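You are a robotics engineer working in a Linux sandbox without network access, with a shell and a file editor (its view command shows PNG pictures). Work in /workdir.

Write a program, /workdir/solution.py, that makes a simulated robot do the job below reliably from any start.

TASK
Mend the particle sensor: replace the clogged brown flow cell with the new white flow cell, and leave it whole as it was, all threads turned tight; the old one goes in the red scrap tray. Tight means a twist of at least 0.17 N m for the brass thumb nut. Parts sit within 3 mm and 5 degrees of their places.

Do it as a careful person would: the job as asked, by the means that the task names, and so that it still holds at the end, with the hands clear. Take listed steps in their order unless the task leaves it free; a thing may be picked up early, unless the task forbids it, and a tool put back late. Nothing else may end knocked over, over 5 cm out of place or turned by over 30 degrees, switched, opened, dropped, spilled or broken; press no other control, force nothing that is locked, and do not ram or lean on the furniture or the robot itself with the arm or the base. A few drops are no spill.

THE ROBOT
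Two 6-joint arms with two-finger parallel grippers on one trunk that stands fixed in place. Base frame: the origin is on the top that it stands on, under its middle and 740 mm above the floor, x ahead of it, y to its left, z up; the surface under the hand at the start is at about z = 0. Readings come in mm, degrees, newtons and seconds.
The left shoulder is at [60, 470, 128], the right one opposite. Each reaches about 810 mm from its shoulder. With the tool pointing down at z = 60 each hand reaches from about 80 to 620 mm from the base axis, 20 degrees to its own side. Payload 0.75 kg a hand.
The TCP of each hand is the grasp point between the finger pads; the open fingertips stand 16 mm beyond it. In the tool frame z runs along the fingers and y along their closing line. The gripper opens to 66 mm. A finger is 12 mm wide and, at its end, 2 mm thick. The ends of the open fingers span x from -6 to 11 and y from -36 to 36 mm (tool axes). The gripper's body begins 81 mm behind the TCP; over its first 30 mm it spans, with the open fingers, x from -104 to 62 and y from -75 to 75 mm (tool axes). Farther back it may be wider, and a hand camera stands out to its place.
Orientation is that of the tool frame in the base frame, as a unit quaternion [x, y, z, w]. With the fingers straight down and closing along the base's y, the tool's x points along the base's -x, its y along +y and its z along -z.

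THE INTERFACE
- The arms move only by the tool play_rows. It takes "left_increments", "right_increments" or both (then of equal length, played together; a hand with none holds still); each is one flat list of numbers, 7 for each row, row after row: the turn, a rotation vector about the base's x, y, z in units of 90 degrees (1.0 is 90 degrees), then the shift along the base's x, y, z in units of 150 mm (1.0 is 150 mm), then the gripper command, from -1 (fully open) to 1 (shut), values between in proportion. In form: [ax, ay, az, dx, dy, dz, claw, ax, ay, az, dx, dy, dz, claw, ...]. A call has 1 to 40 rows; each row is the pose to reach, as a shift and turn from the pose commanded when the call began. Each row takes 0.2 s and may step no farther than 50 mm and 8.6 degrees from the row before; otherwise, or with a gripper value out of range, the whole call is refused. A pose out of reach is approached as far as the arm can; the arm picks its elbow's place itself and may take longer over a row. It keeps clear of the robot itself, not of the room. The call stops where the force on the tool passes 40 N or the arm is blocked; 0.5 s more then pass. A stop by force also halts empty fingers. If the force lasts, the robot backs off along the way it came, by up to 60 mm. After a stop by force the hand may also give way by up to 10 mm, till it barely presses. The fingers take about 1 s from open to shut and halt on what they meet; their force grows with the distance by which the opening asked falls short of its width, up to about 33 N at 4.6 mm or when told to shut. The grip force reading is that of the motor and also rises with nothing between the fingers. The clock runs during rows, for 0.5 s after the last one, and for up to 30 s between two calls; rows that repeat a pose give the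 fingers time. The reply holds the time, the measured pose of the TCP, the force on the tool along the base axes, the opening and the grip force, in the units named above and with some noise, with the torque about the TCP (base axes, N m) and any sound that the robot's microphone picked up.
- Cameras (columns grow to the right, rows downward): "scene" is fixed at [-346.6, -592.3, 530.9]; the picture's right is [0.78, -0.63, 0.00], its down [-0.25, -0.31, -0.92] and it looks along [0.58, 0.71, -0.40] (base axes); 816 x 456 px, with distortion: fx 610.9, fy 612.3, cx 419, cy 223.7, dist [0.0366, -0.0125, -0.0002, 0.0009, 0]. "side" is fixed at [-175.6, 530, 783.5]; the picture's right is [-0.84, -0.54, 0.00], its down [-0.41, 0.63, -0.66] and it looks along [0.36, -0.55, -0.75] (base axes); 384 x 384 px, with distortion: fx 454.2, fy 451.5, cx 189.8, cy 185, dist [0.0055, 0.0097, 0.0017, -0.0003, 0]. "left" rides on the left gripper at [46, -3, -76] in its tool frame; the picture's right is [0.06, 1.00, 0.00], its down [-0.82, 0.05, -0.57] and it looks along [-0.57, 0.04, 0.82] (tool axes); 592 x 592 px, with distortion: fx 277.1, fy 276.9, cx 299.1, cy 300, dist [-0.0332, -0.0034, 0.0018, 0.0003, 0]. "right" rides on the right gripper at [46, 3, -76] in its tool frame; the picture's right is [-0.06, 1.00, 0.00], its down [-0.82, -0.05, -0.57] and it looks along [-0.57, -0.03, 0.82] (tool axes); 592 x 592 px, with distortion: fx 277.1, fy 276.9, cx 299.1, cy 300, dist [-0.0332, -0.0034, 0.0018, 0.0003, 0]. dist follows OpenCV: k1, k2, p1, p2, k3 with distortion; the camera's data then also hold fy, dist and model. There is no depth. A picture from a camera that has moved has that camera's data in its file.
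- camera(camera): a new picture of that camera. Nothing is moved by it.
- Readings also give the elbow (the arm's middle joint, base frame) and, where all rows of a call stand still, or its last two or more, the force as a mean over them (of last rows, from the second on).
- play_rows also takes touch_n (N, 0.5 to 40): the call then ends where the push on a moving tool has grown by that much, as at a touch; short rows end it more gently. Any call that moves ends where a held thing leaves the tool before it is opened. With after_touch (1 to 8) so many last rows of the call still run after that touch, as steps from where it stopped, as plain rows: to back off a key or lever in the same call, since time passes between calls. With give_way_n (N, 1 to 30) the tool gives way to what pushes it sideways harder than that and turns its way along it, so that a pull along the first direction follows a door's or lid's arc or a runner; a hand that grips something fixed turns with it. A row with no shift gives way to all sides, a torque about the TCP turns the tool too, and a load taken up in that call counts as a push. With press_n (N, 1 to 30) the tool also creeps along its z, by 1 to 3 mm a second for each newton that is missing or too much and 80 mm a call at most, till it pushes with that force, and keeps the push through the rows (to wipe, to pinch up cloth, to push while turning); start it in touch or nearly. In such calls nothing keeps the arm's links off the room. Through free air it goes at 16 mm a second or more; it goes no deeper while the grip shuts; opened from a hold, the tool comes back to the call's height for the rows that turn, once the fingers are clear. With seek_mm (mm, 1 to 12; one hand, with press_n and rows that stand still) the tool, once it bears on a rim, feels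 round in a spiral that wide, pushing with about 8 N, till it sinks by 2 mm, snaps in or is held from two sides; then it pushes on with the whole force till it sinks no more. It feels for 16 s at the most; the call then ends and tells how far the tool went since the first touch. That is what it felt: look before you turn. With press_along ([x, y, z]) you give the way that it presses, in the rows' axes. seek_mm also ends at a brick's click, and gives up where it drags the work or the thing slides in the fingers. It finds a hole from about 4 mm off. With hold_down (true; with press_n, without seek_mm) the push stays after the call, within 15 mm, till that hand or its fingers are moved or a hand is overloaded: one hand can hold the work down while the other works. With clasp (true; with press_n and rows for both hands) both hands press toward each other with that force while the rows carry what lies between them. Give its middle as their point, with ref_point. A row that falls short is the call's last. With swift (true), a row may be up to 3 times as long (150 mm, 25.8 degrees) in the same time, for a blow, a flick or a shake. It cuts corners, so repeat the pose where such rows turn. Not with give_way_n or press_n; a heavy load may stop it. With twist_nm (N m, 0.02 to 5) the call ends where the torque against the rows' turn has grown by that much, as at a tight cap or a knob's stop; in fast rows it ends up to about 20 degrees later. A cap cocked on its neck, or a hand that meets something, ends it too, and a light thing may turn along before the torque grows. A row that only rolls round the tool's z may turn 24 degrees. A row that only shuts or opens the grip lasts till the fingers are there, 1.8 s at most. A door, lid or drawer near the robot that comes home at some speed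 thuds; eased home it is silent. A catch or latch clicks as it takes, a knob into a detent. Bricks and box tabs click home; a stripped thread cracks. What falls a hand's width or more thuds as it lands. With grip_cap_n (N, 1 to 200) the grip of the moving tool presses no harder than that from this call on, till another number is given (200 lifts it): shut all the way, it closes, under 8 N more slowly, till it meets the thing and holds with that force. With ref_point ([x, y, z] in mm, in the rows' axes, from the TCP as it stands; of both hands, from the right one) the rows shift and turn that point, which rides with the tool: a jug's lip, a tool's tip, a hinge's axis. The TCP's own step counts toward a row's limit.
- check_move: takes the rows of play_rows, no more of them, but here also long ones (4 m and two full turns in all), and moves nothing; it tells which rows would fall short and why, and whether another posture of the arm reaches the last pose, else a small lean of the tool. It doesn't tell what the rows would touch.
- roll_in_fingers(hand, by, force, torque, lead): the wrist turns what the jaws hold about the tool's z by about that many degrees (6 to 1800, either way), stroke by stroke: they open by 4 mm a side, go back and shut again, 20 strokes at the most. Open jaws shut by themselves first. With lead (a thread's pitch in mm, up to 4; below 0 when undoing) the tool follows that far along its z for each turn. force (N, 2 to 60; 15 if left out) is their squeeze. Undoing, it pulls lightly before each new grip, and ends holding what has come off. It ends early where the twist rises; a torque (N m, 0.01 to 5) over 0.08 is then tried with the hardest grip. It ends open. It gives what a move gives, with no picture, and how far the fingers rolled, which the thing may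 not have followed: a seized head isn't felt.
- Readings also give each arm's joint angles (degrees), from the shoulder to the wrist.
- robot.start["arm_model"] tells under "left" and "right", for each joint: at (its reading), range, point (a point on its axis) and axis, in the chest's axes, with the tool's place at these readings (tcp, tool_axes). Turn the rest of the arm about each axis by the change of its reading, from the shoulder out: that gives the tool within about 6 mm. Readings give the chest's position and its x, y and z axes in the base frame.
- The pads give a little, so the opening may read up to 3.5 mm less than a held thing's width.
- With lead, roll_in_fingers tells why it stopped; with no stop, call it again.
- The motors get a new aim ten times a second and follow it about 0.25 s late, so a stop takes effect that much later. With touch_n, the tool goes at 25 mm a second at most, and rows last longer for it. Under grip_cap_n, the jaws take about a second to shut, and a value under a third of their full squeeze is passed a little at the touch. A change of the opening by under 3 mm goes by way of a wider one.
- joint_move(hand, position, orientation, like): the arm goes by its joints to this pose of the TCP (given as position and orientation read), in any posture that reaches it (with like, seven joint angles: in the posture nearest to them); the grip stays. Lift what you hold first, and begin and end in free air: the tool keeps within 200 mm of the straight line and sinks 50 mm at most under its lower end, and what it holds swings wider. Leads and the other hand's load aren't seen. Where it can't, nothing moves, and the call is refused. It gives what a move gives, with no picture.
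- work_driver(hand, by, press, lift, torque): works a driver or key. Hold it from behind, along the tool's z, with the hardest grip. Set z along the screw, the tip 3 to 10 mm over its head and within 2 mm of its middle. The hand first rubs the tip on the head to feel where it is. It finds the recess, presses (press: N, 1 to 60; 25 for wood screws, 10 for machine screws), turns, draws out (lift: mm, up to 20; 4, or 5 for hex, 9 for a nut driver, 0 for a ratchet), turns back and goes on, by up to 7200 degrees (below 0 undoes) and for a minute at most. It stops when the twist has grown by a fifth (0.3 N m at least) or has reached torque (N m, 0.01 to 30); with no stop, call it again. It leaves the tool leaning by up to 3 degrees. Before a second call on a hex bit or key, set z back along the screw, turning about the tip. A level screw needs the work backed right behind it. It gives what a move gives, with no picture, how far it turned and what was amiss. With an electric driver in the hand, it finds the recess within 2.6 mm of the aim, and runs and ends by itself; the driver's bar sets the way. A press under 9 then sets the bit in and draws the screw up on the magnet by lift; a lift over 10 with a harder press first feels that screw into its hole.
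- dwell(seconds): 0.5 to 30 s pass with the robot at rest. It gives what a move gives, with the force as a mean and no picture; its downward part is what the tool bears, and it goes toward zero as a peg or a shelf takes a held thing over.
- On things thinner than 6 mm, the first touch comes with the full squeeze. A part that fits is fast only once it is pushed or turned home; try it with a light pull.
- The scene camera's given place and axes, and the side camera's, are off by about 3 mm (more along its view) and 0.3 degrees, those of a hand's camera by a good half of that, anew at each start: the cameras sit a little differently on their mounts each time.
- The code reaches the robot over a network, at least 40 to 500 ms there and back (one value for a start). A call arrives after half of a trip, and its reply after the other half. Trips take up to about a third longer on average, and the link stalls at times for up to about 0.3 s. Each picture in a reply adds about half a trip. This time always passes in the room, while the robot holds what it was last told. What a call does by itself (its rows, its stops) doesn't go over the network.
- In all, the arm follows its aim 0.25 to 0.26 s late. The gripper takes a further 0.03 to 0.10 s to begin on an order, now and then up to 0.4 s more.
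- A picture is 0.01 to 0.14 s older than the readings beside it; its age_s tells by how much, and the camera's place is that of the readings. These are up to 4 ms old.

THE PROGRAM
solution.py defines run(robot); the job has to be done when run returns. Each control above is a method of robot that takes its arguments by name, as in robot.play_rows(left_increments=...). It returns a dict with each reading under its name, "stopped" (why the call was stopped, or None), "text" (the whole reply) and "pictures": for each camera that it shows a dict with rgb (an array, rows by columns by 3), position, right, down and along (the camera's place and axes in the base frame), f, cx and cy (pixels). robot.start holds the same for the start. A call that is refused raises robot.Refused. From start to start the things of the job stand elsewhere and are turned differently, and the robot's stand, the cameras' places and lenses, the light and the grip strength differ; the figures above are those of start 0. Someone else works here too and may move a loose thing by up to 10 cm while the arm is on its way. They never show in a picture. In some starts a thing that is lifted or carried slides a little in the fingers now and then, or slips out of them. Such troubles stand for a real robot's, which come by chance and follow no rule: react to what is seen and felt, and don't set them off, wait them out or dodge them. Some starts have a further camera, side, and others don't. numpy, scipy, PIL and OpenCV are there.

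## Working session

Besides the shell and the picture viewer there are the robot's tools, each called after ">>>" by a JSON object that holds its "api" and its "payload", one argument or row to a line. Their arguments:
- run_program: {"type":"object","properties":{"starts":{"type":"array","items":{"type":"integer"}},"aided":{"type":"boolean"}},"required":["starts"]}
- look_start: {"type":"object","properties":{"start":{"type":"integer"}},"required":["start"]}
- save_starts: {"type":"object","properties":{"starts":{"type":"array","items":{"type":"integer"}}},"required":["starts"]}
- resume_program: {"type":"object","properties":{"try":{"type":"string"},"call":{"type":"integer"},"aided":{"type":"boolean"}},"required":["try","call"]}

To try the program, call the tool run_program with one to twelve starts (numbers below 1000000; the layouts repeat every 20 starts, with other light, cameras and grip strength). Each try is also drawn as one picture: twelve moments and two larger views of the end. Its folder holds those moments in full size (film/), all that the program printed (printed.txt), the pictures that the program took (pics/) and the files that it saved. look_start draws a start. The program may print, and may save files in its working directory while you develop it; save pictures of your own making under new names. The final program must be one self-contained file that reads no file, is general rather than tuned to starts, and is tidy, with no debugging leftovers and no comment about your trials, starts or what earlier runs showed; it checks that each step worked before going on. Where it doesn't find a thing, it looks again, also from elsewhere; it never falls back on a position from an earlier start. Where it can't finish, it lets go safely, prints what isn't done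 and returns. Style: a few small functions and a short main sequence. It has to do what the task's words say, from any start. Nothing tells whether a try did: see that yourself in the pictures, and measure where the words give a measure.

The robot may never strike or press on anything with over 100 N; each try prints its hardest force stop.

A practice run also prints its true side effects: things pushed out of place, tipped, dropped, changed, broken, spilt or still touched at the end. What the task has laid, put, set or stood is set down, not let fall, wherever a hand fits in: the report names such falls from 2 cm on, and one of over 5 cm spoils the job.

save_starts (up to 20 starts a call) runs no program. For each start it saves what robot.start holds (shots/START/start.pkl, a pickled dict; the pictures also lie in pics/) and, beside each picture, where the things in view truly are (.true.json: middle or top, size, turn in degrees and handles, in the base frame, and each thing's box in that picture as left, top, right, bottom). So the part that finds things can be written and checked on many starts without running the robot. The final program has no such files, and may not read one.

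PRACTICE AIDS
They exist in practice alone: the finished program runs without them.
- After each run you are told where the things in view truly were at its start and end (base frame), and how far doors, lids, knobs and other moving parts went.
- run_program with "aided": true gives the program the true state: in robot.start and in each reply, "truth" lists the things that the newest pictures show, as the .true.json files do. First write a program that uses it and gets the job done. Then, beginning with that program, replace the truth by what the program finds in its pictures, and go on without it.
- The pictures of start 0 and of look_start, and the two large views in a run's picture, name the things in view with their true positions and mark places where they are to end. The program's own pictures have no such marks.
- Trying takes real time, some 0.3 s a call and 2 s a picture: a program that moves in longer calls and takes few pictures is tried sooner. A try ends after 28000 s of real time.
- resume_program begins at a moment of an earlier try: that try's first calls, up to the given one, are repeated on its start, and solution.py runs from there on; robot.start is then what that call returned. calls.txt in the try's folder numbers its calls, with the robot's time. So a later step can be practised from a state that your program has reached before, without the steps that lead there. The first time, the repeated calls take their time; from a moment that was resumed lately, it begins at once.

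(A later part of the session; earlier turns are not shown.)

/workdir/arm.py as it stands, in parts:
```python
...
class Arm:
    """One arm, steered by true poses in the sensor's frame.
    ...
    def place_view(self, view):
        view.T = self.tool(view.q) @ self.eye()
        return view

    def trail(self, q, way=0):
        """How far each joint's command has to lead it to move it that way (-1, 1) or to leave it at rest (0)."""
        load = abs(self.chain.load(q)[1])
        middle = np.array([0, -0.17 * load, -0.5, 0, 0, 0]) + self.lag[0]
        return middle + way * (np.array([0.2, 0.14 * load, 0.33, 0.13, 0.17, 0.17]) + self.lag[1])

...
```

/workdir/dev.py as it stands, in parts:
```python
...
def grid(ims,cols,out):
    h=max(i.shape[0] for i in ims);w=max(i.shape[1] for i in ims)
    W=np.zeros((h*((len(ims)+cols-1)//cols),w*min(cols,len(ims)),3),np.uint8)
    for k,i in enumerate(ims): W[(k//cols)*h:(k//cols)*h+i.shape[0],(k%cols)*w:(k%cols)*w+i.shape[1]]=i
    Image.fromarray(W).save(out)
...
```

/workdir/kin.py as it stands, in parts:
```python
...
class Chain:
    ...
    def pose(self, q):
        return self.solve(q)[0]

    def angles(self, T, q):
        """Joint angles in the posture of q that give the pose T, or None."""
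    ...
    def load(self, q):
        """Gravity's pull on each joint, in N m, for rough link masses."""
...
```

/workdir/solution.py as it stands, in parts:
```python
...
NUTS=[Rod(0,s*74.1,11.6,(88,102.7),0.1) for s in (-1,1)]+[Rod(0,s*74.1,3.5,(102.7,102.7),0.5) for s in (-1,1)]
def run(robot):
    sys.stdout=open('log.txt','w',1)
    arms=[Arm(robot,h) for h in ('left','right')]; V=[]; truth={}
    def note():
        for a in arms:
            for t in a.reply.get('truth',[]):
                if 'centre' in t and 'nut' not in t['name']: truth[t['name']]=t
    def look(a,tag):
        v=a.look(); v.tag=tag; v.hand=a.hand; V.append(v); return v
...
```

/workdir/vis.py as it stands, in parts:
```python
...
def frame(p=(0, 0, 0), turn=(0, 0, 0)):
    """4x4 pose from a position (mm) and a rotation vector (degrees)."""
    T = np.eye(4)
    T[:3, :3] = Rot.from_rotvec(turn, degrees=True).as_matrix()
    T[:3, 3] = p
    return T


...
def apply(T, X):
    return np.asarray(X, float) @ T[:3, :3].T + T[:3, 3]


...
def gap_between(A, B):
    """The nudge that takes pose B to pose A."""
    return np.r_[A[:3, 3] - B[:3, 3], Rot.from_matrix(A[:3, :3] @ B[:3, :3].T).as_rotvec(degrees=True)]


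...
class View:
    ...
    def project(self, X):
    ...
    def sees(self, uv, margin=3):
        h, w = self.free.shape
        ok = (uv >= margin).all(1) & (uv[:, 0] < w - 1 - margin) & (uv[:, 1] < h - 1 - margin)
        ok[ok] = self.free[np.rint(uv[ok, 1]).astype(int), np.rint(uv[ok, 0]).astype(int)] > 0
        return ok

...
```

```bash
cd /workdir; for i in 3 5 19 9; do echo == $i; cut -c1-190 runs/016_start$i/log.txt; done; python3 - <<'EOF'
import pickle,sys,glob
from dev import *
ims=[]
for i in (3,8,9,10):
    V,truth,ds=pickle.load(open(f'runs/016_start{i}/survey.pkl','rb'))
    ims+=[cv2.resize(v.rgb,(300,300),interpolation=cv2.INTER_AREA) for v in V[:6]]
grid(ims,6,'v/m.png')
EOF
```

```text
== 3
left 0 33.0 0.88 [ 0.66  0.06  1.44 -0.87  0.13  1.87] [-0.82  1.38  0.84  0.62 -0.42  0.19] [0.11 0.27 0.32 0.15 0.09 0.07]
left 20 38.0 0.79 [-0.16 -1.4  -0.3   0.03  0.35 -0.02] [-3.59 -1.18  3.88 -0.41 -1.51 -0.06] [0.16 0.14 0.27 0.13 0.12 0.1 ]
left 0 42.4 0.97 [-1.38  0.41 -0.02 -0.07 -0.07 -0.01] [-0.16 -0.98  3.47  0.11 -0.33  0.32] [0.07 0.07 0.16 0.08 0.06 0.04]
left 0 46.8 0.88 [ 0.1   0.07  0.    0.03  0.16 -0.04] [ 0.87 -0.58 -5.65  0.93  0.56  0.25] [0.16 0.12 0.3  0.12 0.13 0.09]
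left 20 51.3 0.78 [ 0.18  0.59  0.19 -0.07  0.18 -0.04] [-1.4   0.36  1.09 -0.42  0.62  0.13] [0.1  0.07 0.15 0.09 0.11 0.07]
left 0 55.4 0.89 [-0.41 -0.27  0.2   0.03 -0.06 -0.01] [-1.69 -0.54 -4.09 -0.36  0.5  -0.21] [0.09 0.12 0.27 0.1  0.09 0.05]
[  -0.07   -0.04   -0.12    0.61   -0.25    1.72    0.02    0.13   -0.      0.51    0.36   -0.18   -0.12   -0.13   -0.02  294.07 -102.03   -0.01    0.     -0.01   -0.14] [295.0, -100.0, 59.0
right 0 68.8 0.91 [-0.9   3.46  7.56  2.91  0.97  2.78] [-2.1  -0.13 -2.62 -0.74 -0.55  0.15] [0.1  0.26 0.34 0.15 0.09 0.06]
right 0 74.1 0.86 [ 2.23 -2.5  -1.46  0.32  0.59  0.29] [-1.18  0.11 -0.79 -0.07 -0.82  0.2 ] [0.14 0.11 0.24 0.12 0.11 0.08]
right 0 78.9 0.97 [ 0.63  0.02 -0.2  -0.03  0.01  0.01] [ 0.94  1.01 -1.38 -0.24 -0.23 -0.08] [0.06 0.08 0.16 0.08 0.06 0.04]
right 0 83.7 0.88 [-0.04 -0.27  0.23  0.07  0.24  0.02] [-0.71  0.81 -1.41 -0.36  0.3   0.02] [0.15 0.11 0.27 0.12 0.11 0.09]
right 0 88.3 0.79 [ 0.37 -1.23  0.33  0.26  0.18  0.1 ] [ 1.19 -1.11  1.21  0.05  0.91 -0.1 ] [0.1  0.09 0.17 0.12 0.11 0.08]
right 0 92.5 0.89 [-0.84 -0.39 -0.11 -0.03 -0.09  0.05] [-0.86 -1.27 -0.11  0.32  0.74  0.33] [0.09 0.12 0.27 0.1  0.09 0.06]
[ -0.26  -0.37  -0.73   2.87  -0.02  -4.08   0.03   0.14  -0.01  -0.58  -1.49  -0.66   0.01   0.05  -0.01 292.21 -94.6   -0.05  -0.    -0.01   0.78] [295.0, -100.0, 59.0]
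== 5
left 0 30.9 0.92 [ 0.16  6.63  9.06 -1.06  2.9   4.24] [ 0.41 -0.63 -4.88  0.13 -1.39  0.15] [0.11 0.28 0.35 0.14 0.1  0.07]
left 0 36.0 0.86 [ 0.16 -2.48 -0.35 -0.07  2.73 -0.97] [ -1.61  -3.21 -10.35  -0.22  -0.72  -0.2 ] [0.16 0.11 0.3  0.13 0.11 0.09]
== 19
left 0 34.6 0.93 [ 0.6  -9.01 -0.18 -0.94 -4.24  0.03] [-0.98  1.81  0.97  0.84 -0.69 -0.03] [0.1  0.22 0.29 0.15 0.08 0.06]
left 0 40.0 0.84 [ 0.92 -0.23  0.88 -0.27  0.39  0.09] [-0.56  0.25 -1.03  0.43 -1.1  -0.25] [0.14 0.11 0.3  0.11 0.11 0.08]
left 0 45.0 0.98 [-1.39  0.31 -0.37  0.07 -0.02 -0.01] [ 0.9   0.05 -3.75  1.18  0.18  0.25] [0.06 0.07 0.16 0.08 0.06 0.04]
left 0 49.9 0.88 [ 0.53  0.78 -0.06 -0.09  0.2  -0.1 ] [ 2.41  1.27 -2.54  0.46  0.79  0.08] [0.15 0.11 0.29 0.11 0.15 0.09]
left 0 54.5 0.8 [-0.56  0.6   0.23  0.09 -0.1  -0.03] [ 0.82 -1.14 -0.04 -0.74  0.55  0.22] [0.1  0.08 0.16 0.11 0.14 0.07]
left 0 58.8 0.87 [ 0.47 -0.38  0.26 -0.09 -0.09 -0.01] [-0.94  0.26 -0.58 -0.69  0.36 -0.22] [0.08 0.11 0.28 0.1  0.11 0.05]
[  0.37   0.64  -0.89  -3.55  -1.69   0.88  -0.04   0.3    0.     0.33  -0.41   0.06  -0.25  -0.2   -0.   206.41 -96.09   0.03   0.     0.01   0.63] [195.0, -100.0, 59.0]
right 0 72.2 0.89 [ 6.92  1.06  1.93 -1.69 -1.94  1.68] [-0.   -0.34 -2.72 -0.14 -1.11  0.02] [0.1  0.27 0.32 0.16 0.09 0.06]
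right 0 77.3 0.87 [ 0.64  0.58  2.01 -0.8  -0.36  0.07] [ 1.5   0.95 -1.58  0.21 -0.77  0.41] [0.14 0.12 0.26 0.13 0.11 0.09]
right 0 82.0 0.97 [-0.17 -1.13 -0.8  -0.17  0.06 -0.07] [ 3.72  2.35  0.59 -0.05 -0.72  0.05] [0.07 0.08 0.16 0.08 0.06 0.04]
right 0 86.9 0.88 [ 0.4  -1.12 -0.    0.14  0.32  0.01] [ 0.84  0.84  0.69 -0.46  0.22  0.1 ] [0.14 0.1  0.28 0.12 0.14 0.09]
right 0 92.0 0.8 [-0.3  -1.2  -0.49  0.23 -0.06  0.01] [ 0.39  2.59  0.26  0.2   0.85 -0.09] [0.1  0.08 0.16 0.11 0.13 0.07]
right 0 96.6 0.87 [ 0.73 -0.15 -0.03  0.08 -0.16  0.04] [-0.8   0.96  0.5   0.82  0.93 -0.12] [0.08 0.11 0.28 0.1  0.1  0.06]
[   0.15   -0.55    0.73   -2.29    0.63   -0.65    0.07    0.06    0.     -1.03   -0.09   -1.42    0.06    0.07   -0.01  193.14 -105.89   -0.08    0.02    0.03   -0.59] [195.0, -100.0, 59.0
== 9
left 0 30.8 0.91 [ 7.44 -1.42  1.03  0.99 -2.79 -0.98] [-0.1   0.27 -1.75  0.76 -0.73 -0.13] [0.1  0.25 0.31 0.13 0.09 0.06]
left 0 35.8 0.87 [-0.64 -0.14 -0.07  0.08  0.42  0.1 ] [-2.79 -0.96  0.88 -0.32 -1.02 -0.5 ] [0.14 0.1  0.22 0.12 0.1  0.08]
left 0 39.9 0.98 [-0.21 -0.05  0.06 -0.04  0.01 -0.02] [ 0.7  -2.51 -1.56  0.7  -0.13 -0.17] [0.06 0.08 0.16 0.08 0.06 0.04]
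left 0 43.9 0.89 [-0.07 -0.31  0.45  0.05  0.01 -0.03] [ 0.2  -1.31 -0.51  0.15  0.6   0.25] [0.15 0.11 0.29 0.14 0.11 0.1 ]
left 0 48.0 0.77 [ 0.2  -0.12  0.25  0.19  0.21  0.  ] [-0.66 -1.03  0.1  -0.3   0.92  0.06] [0.1  0.08 0.17 0.12 0.1  0.08]
left 0 51.8 0.89 [ 0.01  0.12  0.45  0.08 -0.1   0.02] [-0.22  0.88 -0.64 -0.74  0.72 -0.02] [0.09 0.11 0.28 0.09 0.08 0.05]
[  0.2    0.17  -0.59  -2.91   0.56   0.16   0.     0.25  -0.01  -0.04  -0.55   0.01  -0.07  -0.07   0.01 147.11  53.85  -0.     0.    -0.01   0.65] [145.0, 50.0, 59.0]
right 0 63.8 0.9 [-4.28  3.19  4.51  2.2   1.84 -5.59] [ 0.89 -1.26  1.44 -0.11 -0.55 -0.13] [0.1  0.26 0.32 0.14 0.09 0.06]
right 0 68.5 0.88 [-2.15  2.47 -1.84  0.76  1.25 -0.43] [-2.66  0.42 -0.38 -0.22 -0.74  0.22] [0.13 0.1  0.21 0.12 0.1  0.08]
right 0 73.1 0.97 [-0.74 -0.39 -0.35  0.04 -0.08  0.01] [-0.96  0.76  3.5   0.27 -0.12  0.04] [0.06 0.07 0.14 0.07 0.05 0.04]
right 0 77.6 0.84 [-0.13 -0.1   0.21 -0.04 -0.05  0.02] [ 0.7   0.49 -4.63 -0.54  0.55 -0.37] [0.15 0.11 0.26 0.14 0.11 0.09]
right 0 82.0 0.8 [ 0.6  -0.53 -0.08  0.13  0.11  0.06] [-0.66 -1.51  0.44  0.3   0.65 -0.09] [0.1  0.09 0.15 0.12 0.1  0.08]
right 0 85.5 0.88 [ 0.01 -0.06  0.18  0.   -0.13  0.01] [-0.23 -0.84 -1.61  0.39  0.66  0.12] [0.09 0.1  0.23 0.1  0.08 0.06]
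[ -0.19   0.    -0.79   2.25  -0.98   4.58  -0.     0.21  -0.     0.07  -0.86  -0.23   0.07  -0.1    0.05 143.95  54.4   -0.03   0.     0.     0.64] [145.0, 50.0, 59.0]
```

View /workdir/v/m.png

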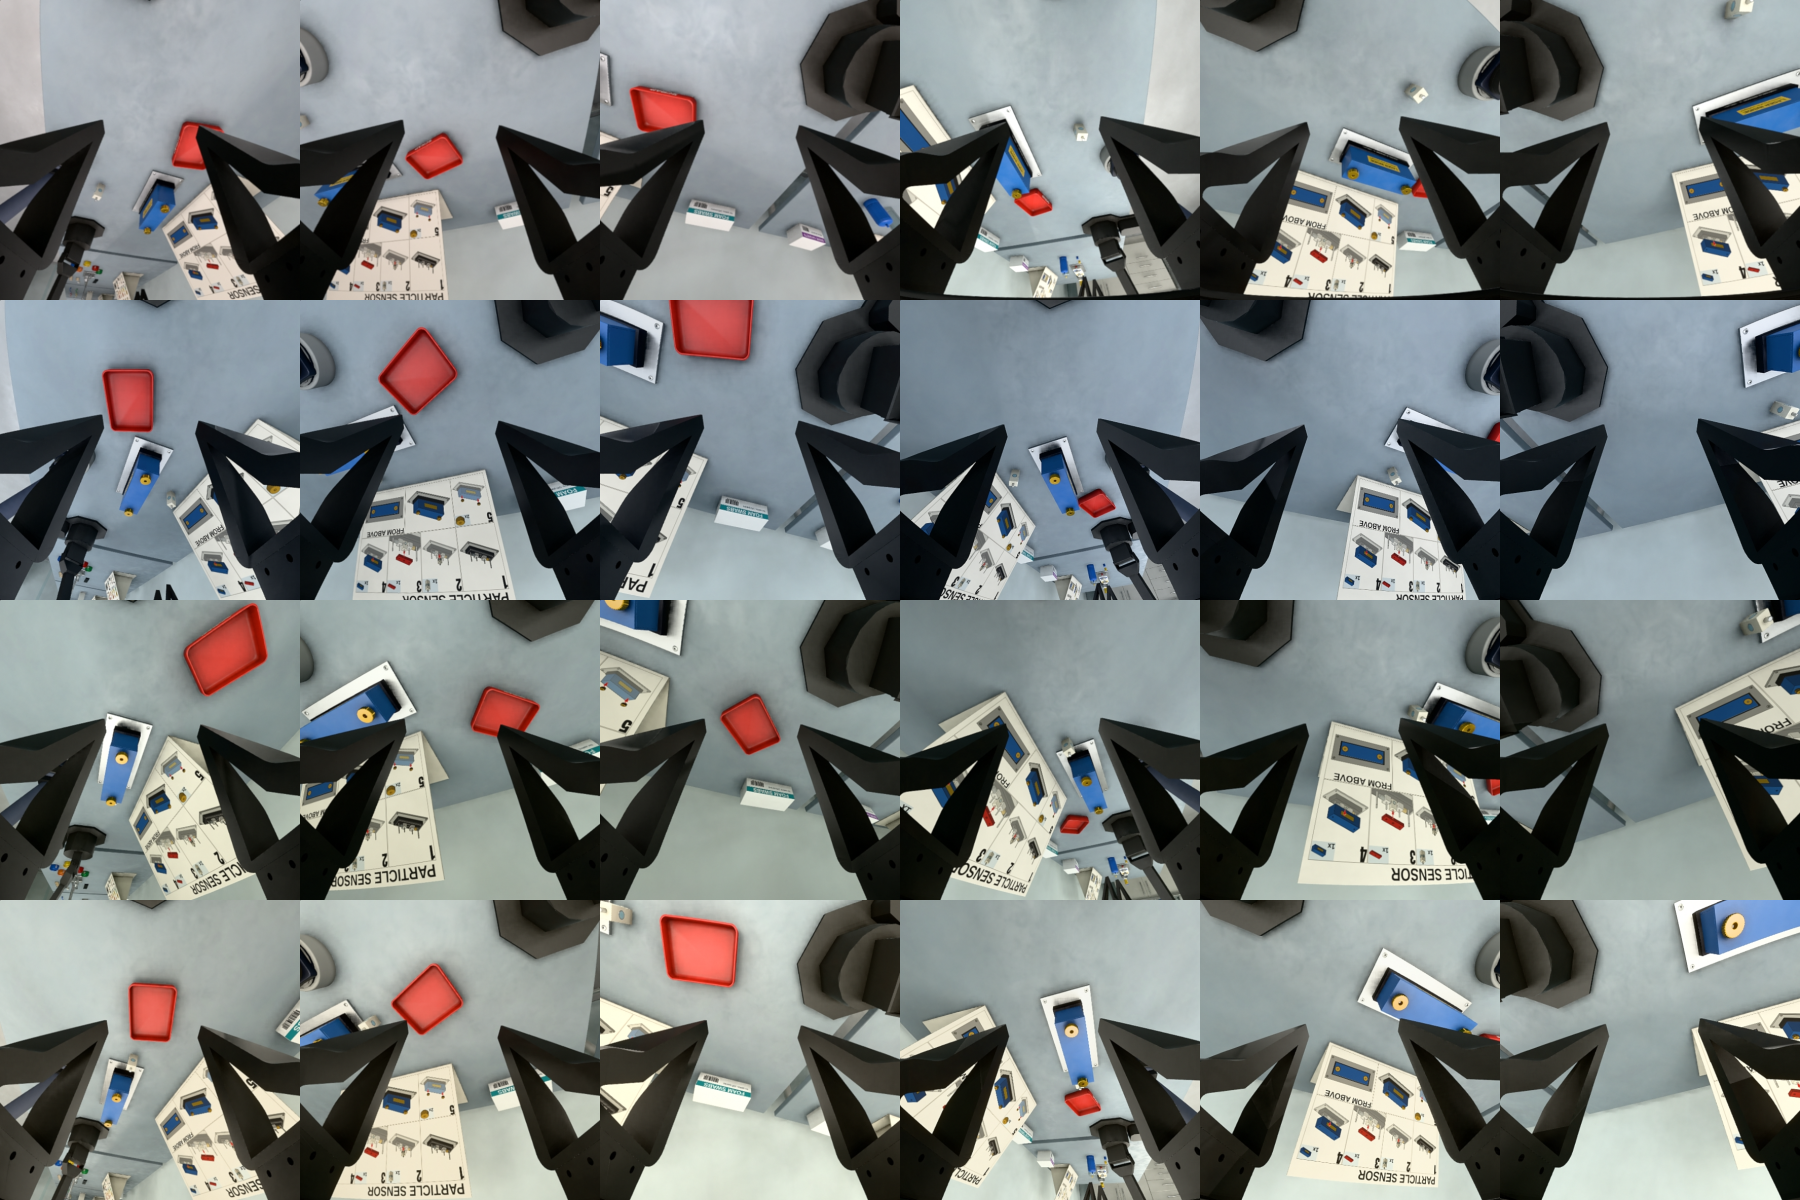

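```bash
cd /workdir; python3 - <<'EOF'
s=open('solution.py').read()
s=s.replace("def run(robot):","""_p=Arm.play
def play(self,aims,**o):
    r=_p(self,aims,**o); qa=self.chain.angles(self.aim,self.q)
    print('  play',len(aims),self.reply['clock'],'q',self.q,'aim-q',qa-self.q,'trail',self.trail(self.q),self.lag[1], [l for l in self.reply['text'].split('\\n') if not l.startswith(('left','right','chest','clock'))])
    return r
Arm.play=play
def run(robot):""")
open('solution.py','w').write(s)
EOF
```

```text
(no output)
```

>>> {"api": "run_program", "payload": {
  "starts": [5],
  "aided": true
}}

```text
start 5: the program crashed; ended at 38 s after 17 calls; force stops 0; side effects: none; picture: runs/017_start5/film.png
truly, at the start (base frame, mm): white flow cell middle [224.0, -309.0, 31.0], turned 141.0 degrees; blue sensor hood middle [245.0, -100.0, 59.0], turned -90.0 degrees; brass thumb nut middle [245.0, -26.0, 95.0], turned -90.0 degrees; brass thumb nut middle [245.0, -174.0, 95.0], turned -90.0 degrees; scrap top [131.0, 192.0, 4.0], turned -52.0 degrees; red scrap tray middle [131.0, 192.0, 14.0], turned -52.0 degrees; sensor leaflet middle [558.0, -178.0, 133.0], turned -87.0 degrees
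truly, at the end (base frame, mm): white flow cell middle [224.0, -309.0, 31.0], turned 141.0 degrees; blue sensor hood middle [245.0, -100.0, 59.0], turned -90.0 degrees; brass thumb nut middle [245.0, -26.0, 95.0], turned -90.0 degrees; brass thumb nut middle [245.0, -174.0, 95.0], turned -90.0 degrees; scrap top [131.0, 192.0, 4.0], turned -52.0 degrees; sensor leaflet middle [558.0, -178.0, 133.0], turned -87.0 degrees; red scrap tray middle [131.0, 192.0, 14.0], turned -52.0 degrees
Traceback (most recent call last):
  File "solution.py", line 34, in run
    a.go(T); v=look(a,'cal'); I=np.eye(4)
    ~~~~^^^
  File "/workdir/arm.py", line 172, in go
    raise Trouble(f"the {self.hand} arm didn't get to {goal[:3, 3].round()}: {self.reply['stopped']}")
arm.Trouble: the left arm didn't get to [  0.  60. 150.]: None
```

```bash
cd /workdir; cut -c1-260 runs/017_start5/log.txt | head -30
```

```text
  play 20 4.8 q [ 65.79 -24.91 109.51   1.07  94.41  -9.08] aim-q [ 1.02 -0.1   1.3  -1.06 -1.67  0.85] trail [ 0.   -0.34 -0.5   0.    0.    0.  ] [0. 0. 0. 0. 0. 0.] []
  play 15 8.6 q [ 66.66 -25.05 109.97   0.35  93.51  41.91] aim-q [ 0.11  0.01  0.85 -0.31 -0.79 -0.16] trail [ 0.   -0.33 -0.5   0.    0.    0.  ] [0. 0. 0. 0. 0. 0.] []
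  play 14 12.2 q [ 57.34 -30.52 113.74  -0.36  95.04  76.99] aim-q [-0.22  0.76  0.86  0.29 -1.14 -0.02] trail [ 0.05 -0.08 -0.32 -0.14 -0.18 -0.07] [ 0.04  0.12  0.14  0.11  0.14 -0.06] []
  play 20 17.0 q [ 66.18 -25.01 110.61   0.83  93.3   -8.89] aim-q [ 0.66 -0.    0.2  -0.85 -0.56  0.68] trail [ 0.   -0.34 -0.5   0.    0.    0.  ] [0. 0. 0. 0. 0. 0.] []
  play 15 20.8 q [ 66.98 -25.02 111.12  -0.19  92.92  41.75] aim-q [-0.    0.14 -0.14  0.06 -0.36  0.2 ] trail [ 0.18 -0.18 -0.32 -0.18 -0.18  0.18] [ 0.14 -0.1   0.14  0.14  0.14 -0.1 ] []
  play 14 24.4 q [ 57.93 -29.67 114.6   -0.57  94.46  78.11] aim-q [-0.74  0.04  0.08  0.51 -0.65 -0.87] trail [ 0.1   0.05 -0.24 -0.07 -0.26  0.19] [ 0.08  0.01  0.2   0.06  0.2  -0.09] []
  play 27 30.6 q [ 67.32  27.03  55.39   1.29  97.08 -22.71] aim-q [ 0.25 -1.1   1.26 -1.3  -1.58  0.27] trail [-0.07 -0.81 -0.14  0.04 -0.36 -0.05] [ 0.13 -0.02  0.28 -0.03  0.   -0.04] []
left 0 30.6 0.91 [ 0.27  6.57  9.36 -1.07  2.94  4.23] [ 1.   -0.29 -4.73  0.32 -1.24  0.13] [0.11 0.28 0.35 0.14 0.1  0.07]
  play 15 36.0 q [ 66.24  55.41  13.02   0.19 112.92 -72.57] aim-q [ 0.51 -6.57 11.99 -1.02 -7.96 -0.  ] trail [ 0.07 -1.18  0.04 -0.14 -0.54  0.1 ] [ 0.24 -0.1   0.14 -0.1  -0.1  -0.1 ] []
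left 0 36.0 0.84 [ 0.95 -2.17 -0.95 -0.01  2.66 -0.49] [-1.88 -2.68 -7.89 -0.39 -0.98 -0.21] [0.15 0.1  0.28 0.13 0.11 0.09]
  play 14 37.8 q [ 66.33  55.41  12.6    0.11 113.28 -72.48] aim-q [  5.41 -13.47  27.08  -3.51 -17.3   49.51] trail [ 0.07 -1.18  0.04 -0.14 -0.54  0.1 ] [ 0.24 -0.1   0.14 -0.1  -0.1  -0.1 ] []
```

```bash
cd /workdir; tail -5 runs/017_start5/calls.txt | cut -c1-300; cat runs/017_start5/printed.txt | tail -5 | cut -c1-300; for i in 1 3 4 6 7 8 9 10 13 16 19; do python3 - <<EOF
import re,numpy as np,pickle
np.set_printoptions(precision=2,suppress=True,linewidth=200)
for h in ('left','right'):
    E=np.array([[float(x) for x in re.findall(r'\[([^\]]*)\]',l)[1].split()] for l in open('runs/016_start$i/log.txt') if l.startswith(h)])
    print($i,h[0],np.sqrt((E**2).mean(0)),end='   ')
print()
EOF
done; python3 - <<'EOF'
s=open('/workdir/solution.py').read()
s=s.replace("[l for l in self.reply['text'].split('\\n') if not l.startswith(('left','right','chest','clock'))]","self.reply['text'] if abs(qa-self.q).max()>4 else '',gap_between(self.aim,self.chain.pose(self.q))")
open('/workdir/solution.py','w').write(s)
EOF
```

```text
13 30.6 s play_rows
14 30.7 s camera
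15 36.0 s play_rows
16 36.0 s camera
17 37.8 s play_rows
    a.go(T); v=look(a,'cal'); I=np.eye(4)
    ~~~~^^^
  File "/workdir/arm.py", line 172, in go
    raise Trouble(f"the {self.hand} arm didn't get to {goal[:3, 3].round()}: {self.reply['stopped']}")
arm.Trouble: the left arm didn't get to [  0.  60. 150.]: None
1 l [1.68 1.19 3.03 0.69 0.72 0.11]   1 r [1.48 0.96 1.32 0.54 0.65 0.18]   
3 l [1.79 0.91 3.6  0.54 0.77 0.21]   3 r [1.25 0.87 1.46 0.38 0.64 0.18]   
4 l [1.52 1.39 4.42 0.61 1.13 0.17]   4 r [0.75 1.33 0.83 0.52 0.68 0.14]   
6 l [0.78 1.16 1.81 0.47 0.85 0.24]   6 r [1.97 1.49 3.15 0.48 0.93 0.14]   
7 l [1.   1.35 1.04 0.35 0.68 0.24]   7 r [1.48 0.69 4.59 0.56 0.91 0.24]   
8 l [0.76 1.32 2.33 0.39 0.68 0.19]   8 r [1.16 1.27 2.52 0.47 0.84 0.22]   
9 l [1.21 1.34 1.08 0.55 0.74 0.25]   9 r [1.28 0.96 2.54 0.33 0.58 0.19]   
10 l [2.51 0.94 2.87 0.68 1.07 0.23]   10 r [2.01 1.5  1.38 0.38 0.82 0.19]   
13 l [0.85 1.12 1.36 0.49 0.67 0.17]   13 r [2.4  1.29 4.22 0.56 0.95 0.17]   
16 l [2.21 2.56 1.75 0.55 1.02 0.16]   16 r [1.16 1.96 2.04 0.53 0.77 0.18]   
19 l [1.25 1.03 1.95 0.77 0.68 0.2 ]   19 r [1.71 1.57 1.36 0.41 0.81 0.18]   
```

>>> {"api": "run_program", "payload": {
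  "starts": [5],
  "aided": true
}}

```text
start 5: the program crashed; ended at 38 s after 17 calls; force stops 0; side effects: none; picture: runs/018_start5/film.png
truly, at the start (base frame, mm): white flow cell middle [224.0, -309.0, 31.0], turned 141.0 degrees; blue sensor hood middle [245.0, -100.0, 59.0], turned -90.0 degrees; brass thumb nut middle [245.0, -26.0, 95.0], turned -90.0 degrees; brass thumb nut middle [245.0, -174.0, 95.0], turned -90.0 degrees; scrap top [131.0, 192.0, 4.0], turned -52.0 degrees; red scrap tray middle [131.0, 192.0, 14.0], turned -52.0 degrees; sensor leaflet middle [558.0, -178.0, 133.0], turned -87.0 degrees
truly, at the end (base frame, mm): white flow cell middle [224.0, -309.0, 31.0], turned 141.0 degrees; blue sensor hood middle [245.0, -100.0, 59.0], turned -90.0 degrees; brass thumb nut middle [245.0, -26.0, 95.0], turned -90.0 degrees; brass thumb nut middle [245.0, -174.0, 95.0], turned -90.0 degrees; scrap top [131.0, 192.0, 4.0], turned -52.0 degrees; sensor leaflet middle [558.0, -178.0, 133.0], turned -87.0 degrees; red scrap tray middle [131.0, 192.0, 14.0], turned -52.0 degrees
Traceback (most recent call last):
  File "solution.py", line 34, in run
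    a.go(T); v=look(a,'cal'); I=np.eye(4)
    ~~~~^^^
  File "/workdir/arm.py", line 172, in go
    raise Trouble(f"the {self.hand} arm didn't get to {goal[:3, 3].round()}: {self.reply['stopped']}")
arm.Trouble: the left arm didn't get to [  0.  60. 150.]: None
```

```bash
cd /workdir; cut -c1-260 runs/018_start5/log.txt | tail -48 | grep -v "^right\|^chest"
```

```text
  play 14 12.1 q [ 57.2  -30.36 113.7   -0.32  95.16  77.08] aim-q [-0.17  0.62  0.9   0.25 -1.25 -0.07] trail [-0.05 -0.06 -0.32 -0.14 -0.18 -0.02] [-0.04  0.14  0.14  0.11  0.14 -0.02]  [ 1.42 -2.67 -6.88  0.09  0.36  0.08]
  play 20 16.8 q [ 66.23 -25.05 110.62   0.72  93.29  -8.87] aim-q [ 0.61  0.04  0.19 -0.74 -0.55  0.67] trail [ 0.   -0.34 -0.5   0.    0.    0.  ] [0. 0. 0. 0. 0. 0.]  [ 0.64  1.22 -1.13  0.   -0.79 -0.12]
  play 15 20.6 q [ 66.91 -25.04 111.2   -0.17  92.69  41.52] aim-q [ 0.07  0.19 -0.22  0.03 -0.14  0.43] trail [ 0.18 -0.16 -0.32 -0.18 -0.18  0.18] [ 0.14 -0.1   0.14  0.14  0.14 -0.1 ]  [ 0.27  1.58  0.42  0.17 -0.03 -0.36]
  play 14 24.1 q [ 57.83 -29.7  114.6   -0.48  94.51  78.08] aim-q [-0.62  0.11  0.04  0.43 -0.57 -0.74] trail [ 0.13  0.08 -0.28 -0.08 -0.16  0.29] [ 0.1   0.03  0.17  0.07  0.12 -0.01]  [ 1.69  1.36 -0.61  0.57  0.14  0.16]
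  play 28 30.6 q [ 67.29  27.4   54.81   1.2   97.28 -22.6 ] aim-q [ 0.24 -1.45  1.84 -1.21 -1.78  0.17] trail [-0.1  -0.79 -0.14  0.04 -0.36 -0.04] [ 0.01  0.    0.28 -0.03  0.   -0.03]  [ 1.55  1.7   2.82 -0.83 -1.63  0.11]
left 0 30.6 0.91 [ 0.27  6.54  9.29 -1.11  2.89  4.25] [-0.01  0.76 -4.49  0.28 -1.15  0.02] [0.11 0.27 0.35 0.14 0.1  0.07]
  play 15 35.5 q [ 66.15  55.57  12.68   0.3  113.4  -72.23] aim-q [ 0.37 -6.51 12.02 -0.77 -8.1  -0.1 ] trail [-0.1  -1.02 -0.14  0.04 -0.36 -0.04] [ 0.01  0.    0.28 -0.03  0.   -0.03] clock: 35.5
left_position: [283.1, -37.2, 160.1]
left_orientation: [0.935, 0.354, -0.003, -0.014]
left_ft_force: [-0.9, 0.8, -0.7]
left_wrist_torque: [-0.11, -0.04, 0.03]
left_finger_gap: 66.3
left_gripper_force: 0.0
left_joint angles: [66.1, 55.6, 0.0, 12.7, 0.3, 113.4, -72.2]
left_elbow: [173.1, 214.0, 248.3]
left joints allow a turn about the tool's z of: [0.0, 0.0]
left 0 35.5 0.85 [ 0.75 -1.91 -0.63  0.    2.84 -0.08] [-2.24 -3.57 -7.11 -0.63 -1.07 -0.19] [0.16 0.1  0.28 0.13 0.11 0.09]
  play 14 37.5 q [ 66.18  55.58  12.6    0.28 113.42 -72.22] aim-q [  5.4  -13.42  26.82  -3.45 -17.22  49.11] trail [-0.1  -1.02 -0.14  0.04 -0.36 -0.04] [ 0.01  0.    0.28 -0.03  0.   -0.03] clock: 37.5
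left_position: [283.0, -37.3, 160.4]
left_orientation: [0.935, 0.354, -0.003, -0.014]
left_ft_force: [-0.2, 1.2, -0.4]
left_wrist_torque: [-0.12, -0.09, 0.0]
left_finger_gap: 66.3
left_gripper_force: 0.0
left_joint angles: [66.2, 55.6, 0.0, 12.6, 0.3, 113.4, -72.2]
left_elbow: [173.1, 214.0, 248.3]
left hand out of reach, approached as far as the arm can: row 1 (row 1: the arm is stretched; short by 16.0 mm and 1.0 degrees)
left joints allow a turn about the tool's z of: [100.0, -240.0]
```

```bash
cd /workdir; cat > sv.py <<'EOF'
import pickle,glob
from dev import *
from arm import *
def survey(i,run='016'):
    V,truth,ds=pickle.load(open(f'runs/{run}_start{i}/survey.pkl','rb'))
    arms={}
    for d in ds:
        a=Arm.__new__(Arm); a.__dict__.update(d); arms[a.hand]=a
    for v in V:
        v.img=cv2.GaussianBlur(v.rgb.astype(np.float32)**2/255,(0,0),0.6); arms[v.hand].place_view(v)
    S=np.r_[truth['blue sensor hood']['centre'][:2],0]
    P={k:frame(np.r_[t['centre'][:2],0]-S,(0,0,t['yaw']+90)) for k,t in truth.items()}
    return V,P,arms,S
OK=[1,3,4,6,7,8,9,10,13,16,19]
EOF
cat > t8.py <<'EOF'
from sv import *
def hsv(c): return cv2.cvtColor(np.float32(c).reshape(1,1,3)/255,cv2.COLOR_RGB2HSV).ravel()*[1,100,100]
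ims=[]
for i in OK:
    V,P,arms,S=survey(i)
    for h in ('left','right'):
        out=[]
        for v in V:
            if v.hand!=h: continue
            tab=np.median(v.rgb[:230].reshape(-1,3),0)
            if v.tag=='survey': out.append(tab)
            uv=v.project(apply(P['white flow cell'],[0,0,30]))
            if v.sees(uv,15)[0] and h=='right' and v.tag=='survey' and len(ims)<40:
                u,w=uv[0].astype(int); im=np.zeros((60,60,3),np.uint8); c=v.rgb[max(w-30,0):w+30,max(u-30,0):u+30]; im[:c.shape[0],:c.shape[1]]=c; ims.append(cv2.resize(im,None,fx=3,fy=3,interpolation=cv2.INTER_NEAREST))
        print(i,h,np.array(out).astype(int).tolist())
grid(ims,8,'v/m.png')
EOF
python3 t8.py
```

```text
1 left [[138, 159, 177], [156, 181, 200], [147, 166, 184]]
1 right [[135, 150, 159], [131, 147, 156], [118, 134, 149]]
3 left [[171, 178, 184], [169, 175, 181], [172, 177, 182]]
3 right [[178, 190, 193], [158, 169, 171], [164, 175, 178]]
4 left [[158, 163, 165], [149, 155, 157], [150, 140, 139]]
4 right [[146, 161, 163], [133, 149, 152], [125, 140, 143]]
6 left [[130, 138, 145], [136, 145, 154], [135, 145, 154]]
6 right [[138, 143, 145], [138, 143, 145], [132, 137, 138]]
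7 left [[163, 162, 158], [153, 158, 157], [158, 159, 162]]
7 right [[144, 155, 153], [151, 163, 161], [145, 157, 155]]
8 left [[144, 159, 171], [134, 146, 157], [129, 106, 121]]
8 right [[131, 147, 160], [134, 151, 165], [130, 147, 161]]
9 left [[161, 167, 164], [146, 159, 157], [136, 145, 143]]
9 right [[139, 151, 151], [131, 143, 145], [127, 139, 139]]
10 left [[175, 178, 171], [169, 173, 167], [182, 172, 165]]
10 right [[161, 172, 169], [160, 171, 170], [162, 173, 175]]
13 left [[172, 160, 157], [152, 149, 147], [130, 132, 131]]
13 right [[154, 158, 158], [145, 149, 149], [132, 137, 138]]
16 left [[130, 130, 122], [129, 131, 122], [134, 120, 109]]
16 right [[140, 133, 121], [152, 145, 133], [135, 129, 117]]
19 left [[142, 148, 149], [137, 146, 147], [136, 146, 148]]
19 right [[118, 129, 133], [118, 131, 135], [110, 122, 132]]
```

View /workdir/v/m.png

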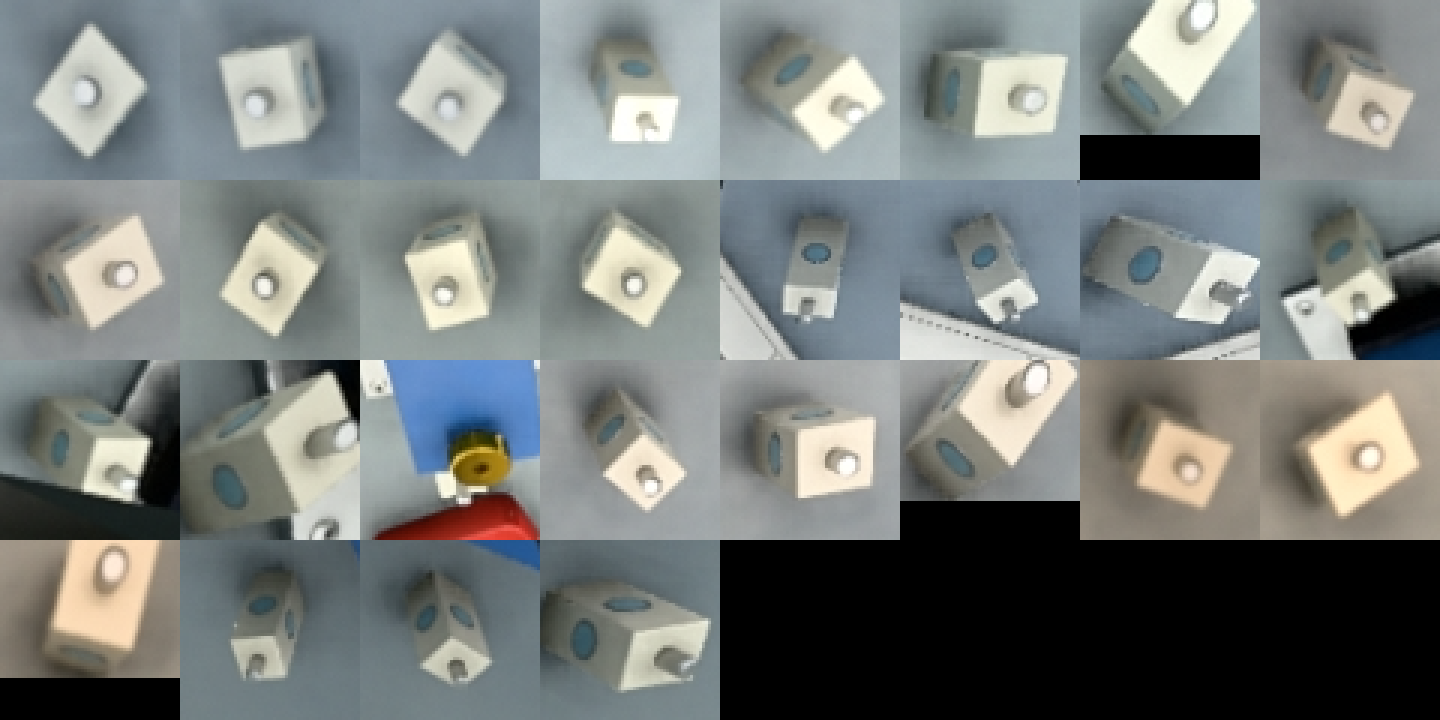

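```bash
cd /workdir; cat > t8.py <<'EOF'
from sv import *
def chroma(rgb):
    L=np.log(rgb.astype(np.float32)+8); return np.dstack([L[...,0]-L[...,1],L[...,2]-L[...,1],L.max(2)])
def table(v):
    C=chroma(v.rgb[:260:4,::4]).reshape(-1,3); C=C[(np.abs(C[:,:2]).max(1)<.25)&(C[:,2]>4.4)]
    return np.median(C,0) if len(C)>500 else np.full(3,np.nan)
def at(v,X,T):
    uv=v.project(apply(T,X)); ok=v.sees(uv,5)
    if ok.sum()<len(X)/2: return np.full(3,np.nan)
    return np.median(chroma(v.rgb)[uv[ok,1].astype(int),uv[ok,0].astype(int)],0)
g=lambda x,y,z:np.array([(a,b,c) for a in x for b in y for c in z],float)
for i in OK:
    V,P,arms,S=survey(i); I=np.eye(4)
    for h in ('left','right'):
        W=[v for v in V if v.hand==h]; tabs=np.array([table(v) for v in W]); t=tabs[0]
        f=lambda X,T,W:np.nanmedian([at(v,X,T)-table(v)*[0,0,1]-t*[1,1,0] for v in W],0)
        cal=[v for v in W if v.tag=='cal']
        print(i,h[0],'tab',t,'sd',np.nanstd(tabs[:3],0),'white',f(g((-7,7),(-8,8),(50,)),P['white flow cell'],W[:3]) if h=='right' else f(g((-20,20),(-30,30),(4,)),P['red scrap tray'],W[:3]),'blue',f(g((-15,15),(-40,0,40),(88,)),I,cal),'brass',f(g((-7,7),(-80,-68,68,80),(103,)),I,cal),'plate',f(g((-40,0,40),(arms[h].side*110,),(8,)),I,cal[:1]),'leaf',f(g((-50,),(-150,-100,-50,0,50,100,150),(90,)),P['sensor leaflet'],W[:3]) if 'sensor leaflet' in P else '')
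EOF
python3 t8.py 2>/dev/null | sed 's/  */ /g'; python3 - <<'EOF'
import pickle,sys
from dev import *
V=pickle.load(open('runs/011_start0/views.pkl','rb'))+pickle.load(open('runs/013_start0/views.pkl','rb'))+pickle.load(open('runs/014_start0/views.pkl','rb'))
print([(k,v.tag) for k,v in enumerate(V)])
EOF
```

```text
1 l tab [-0.15 0.1 5.23] sd [0. 0. 0.05] white [ 0.86 -0.07 0.04] blue [-0.5 0.4 -0.02] brass [ 0.29 -1.69 -0.23] plate [ 0.08 -0.09 0.31] leaf [ 0.08 -0.09 -0.19]
1 r tab [-0.1 0.07 5.13] sd [0. 0. 0.01] white [ 0.09 -0.11 0.32] blue [-0.39 0.37 0.07] brass [ 0.29 -1.47 -0.07] plate [ 0.07 -0.05 0.28] leaf [ 0.09 -0.1 0.22]
3 l tab [-0.03 0.03 5.26] sd [0. 0. 0.02] white [ 1.11 -0.13 0.16] blue [-0.47 0.42 -0.02] brass [ 0.28 -1.93 -0.21] plate [ 0.06 -0.04 0.32] leaf [ 0.09 -0.09 -0.16]
3 r tab [-0.07 0.01 5.3 ] sd [0. 0. 0.04] white [ 0.07 -0.08 0.32] blue [-0.4 0.39 0.04] brass [ 0.27 -1.74 -0.15] plate [ 0.07 -0.04 0.2 ] leaf [ 0.09 -0.09 0.22]
4 l tab [-0.06 0.01 5.16] sd [0. 0. 0.02] white [ 1.01 -0.12 0.28] blue [-0.42 0.39 0.03] brass [ 0.28 -1.76 -0.05] plate [ 0.07 -0.04 0.4 ] leaf [ 0.08 -0.11 -0.04]
4 r tab [-0.09 0.01 5.16] sd [0. 0. 0.04] white [ 0.09 -0.09 0.41] blue [-0.4 0.38 0.04] brass [ 0.28 -1.52 -0.06] plate [ 0.07 -0.03 0.35] leaf [ 0.09 -0.09 0.19]
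6 l tab [-0.09 0.05 5.05] sd [0. 0. 0.04] white [ 0.99 -0.11 0.31] blue [-0.34 0.37 0.05] brass [ 0.3 -1.4 0.06] plate [ 0.07 -0.04 0.4 ] leaf [ 0.1 -0.1 -0.09]
6 r tab [-0.04 0.01 5.03] sd [0. 0. 0.02] white [ 0.08 -0.1 0.44] blue [-0.32 0.36 0.04] brass [ 0.3 -1.43 0.19] plate [ 0.07 -0.04 0.38] leaf [ 0.09 -0.09 0.25]
7 l tab [-0.04 -0.01 5.15] sd [0. 0. 0.06] white [ 0.94 -0.1 0.2 ] blue [-0.43 0.39 -0.01] brass [ 0.29 -1.59 0.07] plate [ 0.06 -0.04 0.35] leaf [ 0.09 -0.1 -0.01]
7 r tab [-0.07 -0.01 5.09] sd [0. 0. 0.02] white [ 0.09 -0.11 0.4 ] blue [-0.38 0.38 -0. ] brass [ 0.31 -1.63 0.05] plate [ 0.07 -0.04 0.43] leaf [ 0.09 -0.1 0.19]
8 l tab [-0.1 0.07 5.19] sd [0. 0. 0.02] white [ 0.92 -0.09 0.13] blue [-0.38 0.37 0.02] brass [ 0.3 -1.36 0.11] plate [ 0.07 -0.04 0.29] leaf [ 0.1 -0.1 0.19]
8 r tab [-0.11 0.08 5.12] sd [0. 0. 0.02] white [ 0.1 -0.12 0.32] blue [-0.4 0.38 0.12] brass [ 0.3 -1.34 0.1 ] plate [ 0.07 -0.05 0.36] leaf [ 0.1 -0.1 0.16]
9 l tab [-0.08 -0.01 5.19] sd [0. 0. 0.03] white [ 1.09 -0.16 0.17] blue [-0.31 0.36 -0. ] brass [ 0.3 -1.42 0.25] plate [ 0.07 -0.03 0.42] leaf [ 0.09 -0.1 0.04]
9 r tab [-0.09 0.01 5.08] sd [0. 0. 0.01] white [ 0.09 -0.1 0.41] blue [-0.35 0.38 0.1 ] brass [ 0.29 -1.59 0.13] plate [ 0.07 -0.02 0.39] leaf [ 0.09 -0.09 0.3 ]
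10 l tab [-0.05 -0.03 5.24] sd [0. 0. 0.03] white [ 0.85 -0.11 0.27] blue [-0.26 0.34 0.04] brass [ 0.28 -0.73 0.33] plate [ 0.06 -0.03 0.37] leaf [ 0.09 -0.09 0.18]
10 r tab [-0.06 -0.01 5.19] sd [0. 0. 0.02] white [ 0.09 -0.11 0.26] blue [-0.27 0.34 0.1 ] brass [ 0.27 -0.78 0.25] plate [ 0.06 -0.03 0.35] leaf [ 0.08 -0.08 0.36]
13 l tab [-0.01 -0.01 5.2 ] sd [0. 0. 0.08] white [ 0.93 -0.12 0.18] blue [-0.24 0.33 -0.01] brass [ 0.28 -0.98 0.35] plate [ 0.06 -0.04 0.33] leaf [ 0.09 -0.1 0.04]
13 r tab [-0.04 0.01 5.11] sd [0. 0. 0.02] white [ 0.09 -0.1 0.48] blue [-0.29 0.36 0.12] brass [ 0.29 -1.48 0.26] plate [ 0.06 -0.04 0.52] leaf [ 0.09 -0.09 0.14]
16 l tab [-0.03 -0.06 4.94] sd [0. 0. 0.03] white [ 0.98 -0.17 0.35] blue [-0.37 0.39 -0.03] brass [ 0.29 -1.6 0.25] plate [ 0.06 -0.04 0.47] leaf [ 0.09 -0.12 -0.1 ]
16 r tab [ 0.05 -0.09 5. ] sd [0. 0. 0.04] white [ 0.08 -0.09 0.51] blue [-0.37 0.39 -0.09] brass [ 0.29 -1.66 0.17] plate [ 0.07 -0.03 0.37] leaf [ 0.09 -0.1 0.22]
19 l tab [-0.08 0.01 5.09] sd [0. 0. 0.01] white [ 1.24 -0.22 0.16] blue [-0.68 0.45 0.06] brass [ 0.28 -1.98 -0.07] plate [ 0.04 -0.04 0.16] leaf [ 0.1 -0.1 0.35]
19 r tab [-0.09 0.03 4.96] sd [0. 0. 0.02] white [ 0.09 -0.11 0.37] blue [-0.51 0.42 0.04] brass [ 0.28 -1.92 -0.11] plate [ 0.06 -0.04 0.13] leaf [ 0.1 -0.1 0.27]
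[(0, 'hood parked'), (1, 'hood parked'), (2, 'hood parked'), (3, 'hood parked'), (4, 'with bar'), (5, 'with bar'), (6, 'with bar'), (7, 'with bar'), (8, 'with bar'), (9, 'with bar'), (10, 'with bar'), (11, 'with bar'), (12, 'with bar'), (13, 'scene'), (14, 'sight'), (15, 'bar open'), (16, 'bar shut'), (17, 'bar up'), (18, 'bar up'), (19, 'bar up'), (20, 'bar parked'), (21, 'bar parked'), (22, 'with cell'), (23, 'with cell'), (24, 'with cell'), (25, 'with cell'), (26, 'with cell'), (27, 'with cell'), (28, 'with cell'), (29, 'with cell'), (30, 'with cell'), (31, 'scene'), (32, 'sight'), (33, 'cell open'), (34, 'cell shut'), (35, 'cell up'), (36, 'cell up'), (37, 'cell up'), (38, 'cell up'), (39, 'cell up'), (40, 'cell parked'), (41, 'cell parked'), (42, 'empty'), (43, 'empty'), (44, 'empty'), (45, 'empty'), (46, 'empty'), (47, 'empty'), (48, 'empty'), (49, 'empty'), (50, 'empty'), (51, 'scene'), (52, 'white'), (53, 'white'), (54, 'white'), (55, 'white'), (56, 'white'), (57, 'white'), (58, 'white'), (59, 'white'), (60, 'white'), (61, 'white'), (62, 'white'), (63, 'keeper'), (64, 'keeper'), (65, 'keeper'), (66, 'keeper'), (67, 'keeper'), (68, 'keeper'), (69, 'keeper'), (70, 'keeper'), (71, 'keeper'), (72, 'keeper'), (73, 'keeper'), (74, 'hood'), (75, 'hood'), (76, 'hood'), (77, 'hood'), (78, 'hood'), (79, 'hood'), (80, 'hood'), (81, 'hood'), (82, 'hood'), (83, 'hood'), (84, 'hood'), (85, 'sight'), (86, 'nut'), (87, 'nut'), (88, 'nut'), (89, 'nut'), (90, 'on stud'), (91, 'regrip'), (92, 'regrip'), (93, 'regrip'), (94, 'regrip'), (95, 'regrip'), (96, 'regrip'), (97, 'regrip'), (98, 'nut'), (99, 'nut'), (100, 'nut'), (101, 'nut'), (102, 'on stud'), (103, 'regrip'), (104, 'regrip'), (105, 'regrip'), (106, 'regrip'), (107, 'regrip'), (108, 'regrip')]
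```

```bash
cd /workdir; python3 - <<'EOF'
import pickle,sys
from dev import *
V=pickle.load(open('runs/011_start0/views.pkl','rb'))+pickle.load(open('runs/013_start0/views.pkl','rb'))+pickle.load(open('runs/014_start0/views.pkl','rb'))
grid([cv2.resize(V[k].rgb,(400,400),interpolation=cv2.INTER_AREA) for k in (15,32,33,40,54,55,66,74,77,88,89,92)],4,'v/m.png')
def chroma(rgb):
    L=np.log(rgb.astype(np.float32)+8); return np.dstack([L[...,0]-L[...,1],L[...,2]-L[...,1],L.max(2)])
def table(v):
    C=chroma(v.rgb[:260:4,::4]).reshape(-1,3); C=C[(np.abs(C[:,:2]).max(1)<.25)&(C[:,2]>4.4)]
    return np.median(C,0)
t=table(V[40]); print(t)
for k,X in ((33,[[5,8,68],[0,-12,55],[5,-12,60]]),(32,[[5,8,68],[-5,-8,68]]),(15,[[8,15,78],[8,-15,78],[0,-41,73]])):
    v=V[k]; uv=v.project(np.array(X,float)).astype(int); print(k,v.hand,uv.tolist(),(chroma(v.rgb)[uv[:,1],uv[:,0]]-t).round(2).tolist())
EOF
```

```text
[-0.07  0.08  4.98]
33 right [[287, 308], [299, 236], [283, 243]] [[0.3799999952316284, -0.550000011920929, -0.41999998688697815], [0.23999999463558197, -0.17000000178813934, -1.0399999618530273], [0.4300000071525574, -1.0399999618530273, -0.7599999904632568]]
32 right [[290, 238], [309, 205]] [[0.3400000035762787, -0.46000000834465027, -0.1599999964237213], [0.36000001430511475, -0.4399999976158142, -0.12999999523162842]]
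15 right [[281, 319], [271, 242], [290, 142]] [[1.8300000429153442, -0.5299999713897705, 0.1899999976158142], [1.9500000476837158, -0.6499999761581421, 0.05000000074505806], [0.10000000149011612, -0.029999999329447746, 0.23000000417232513]]
```

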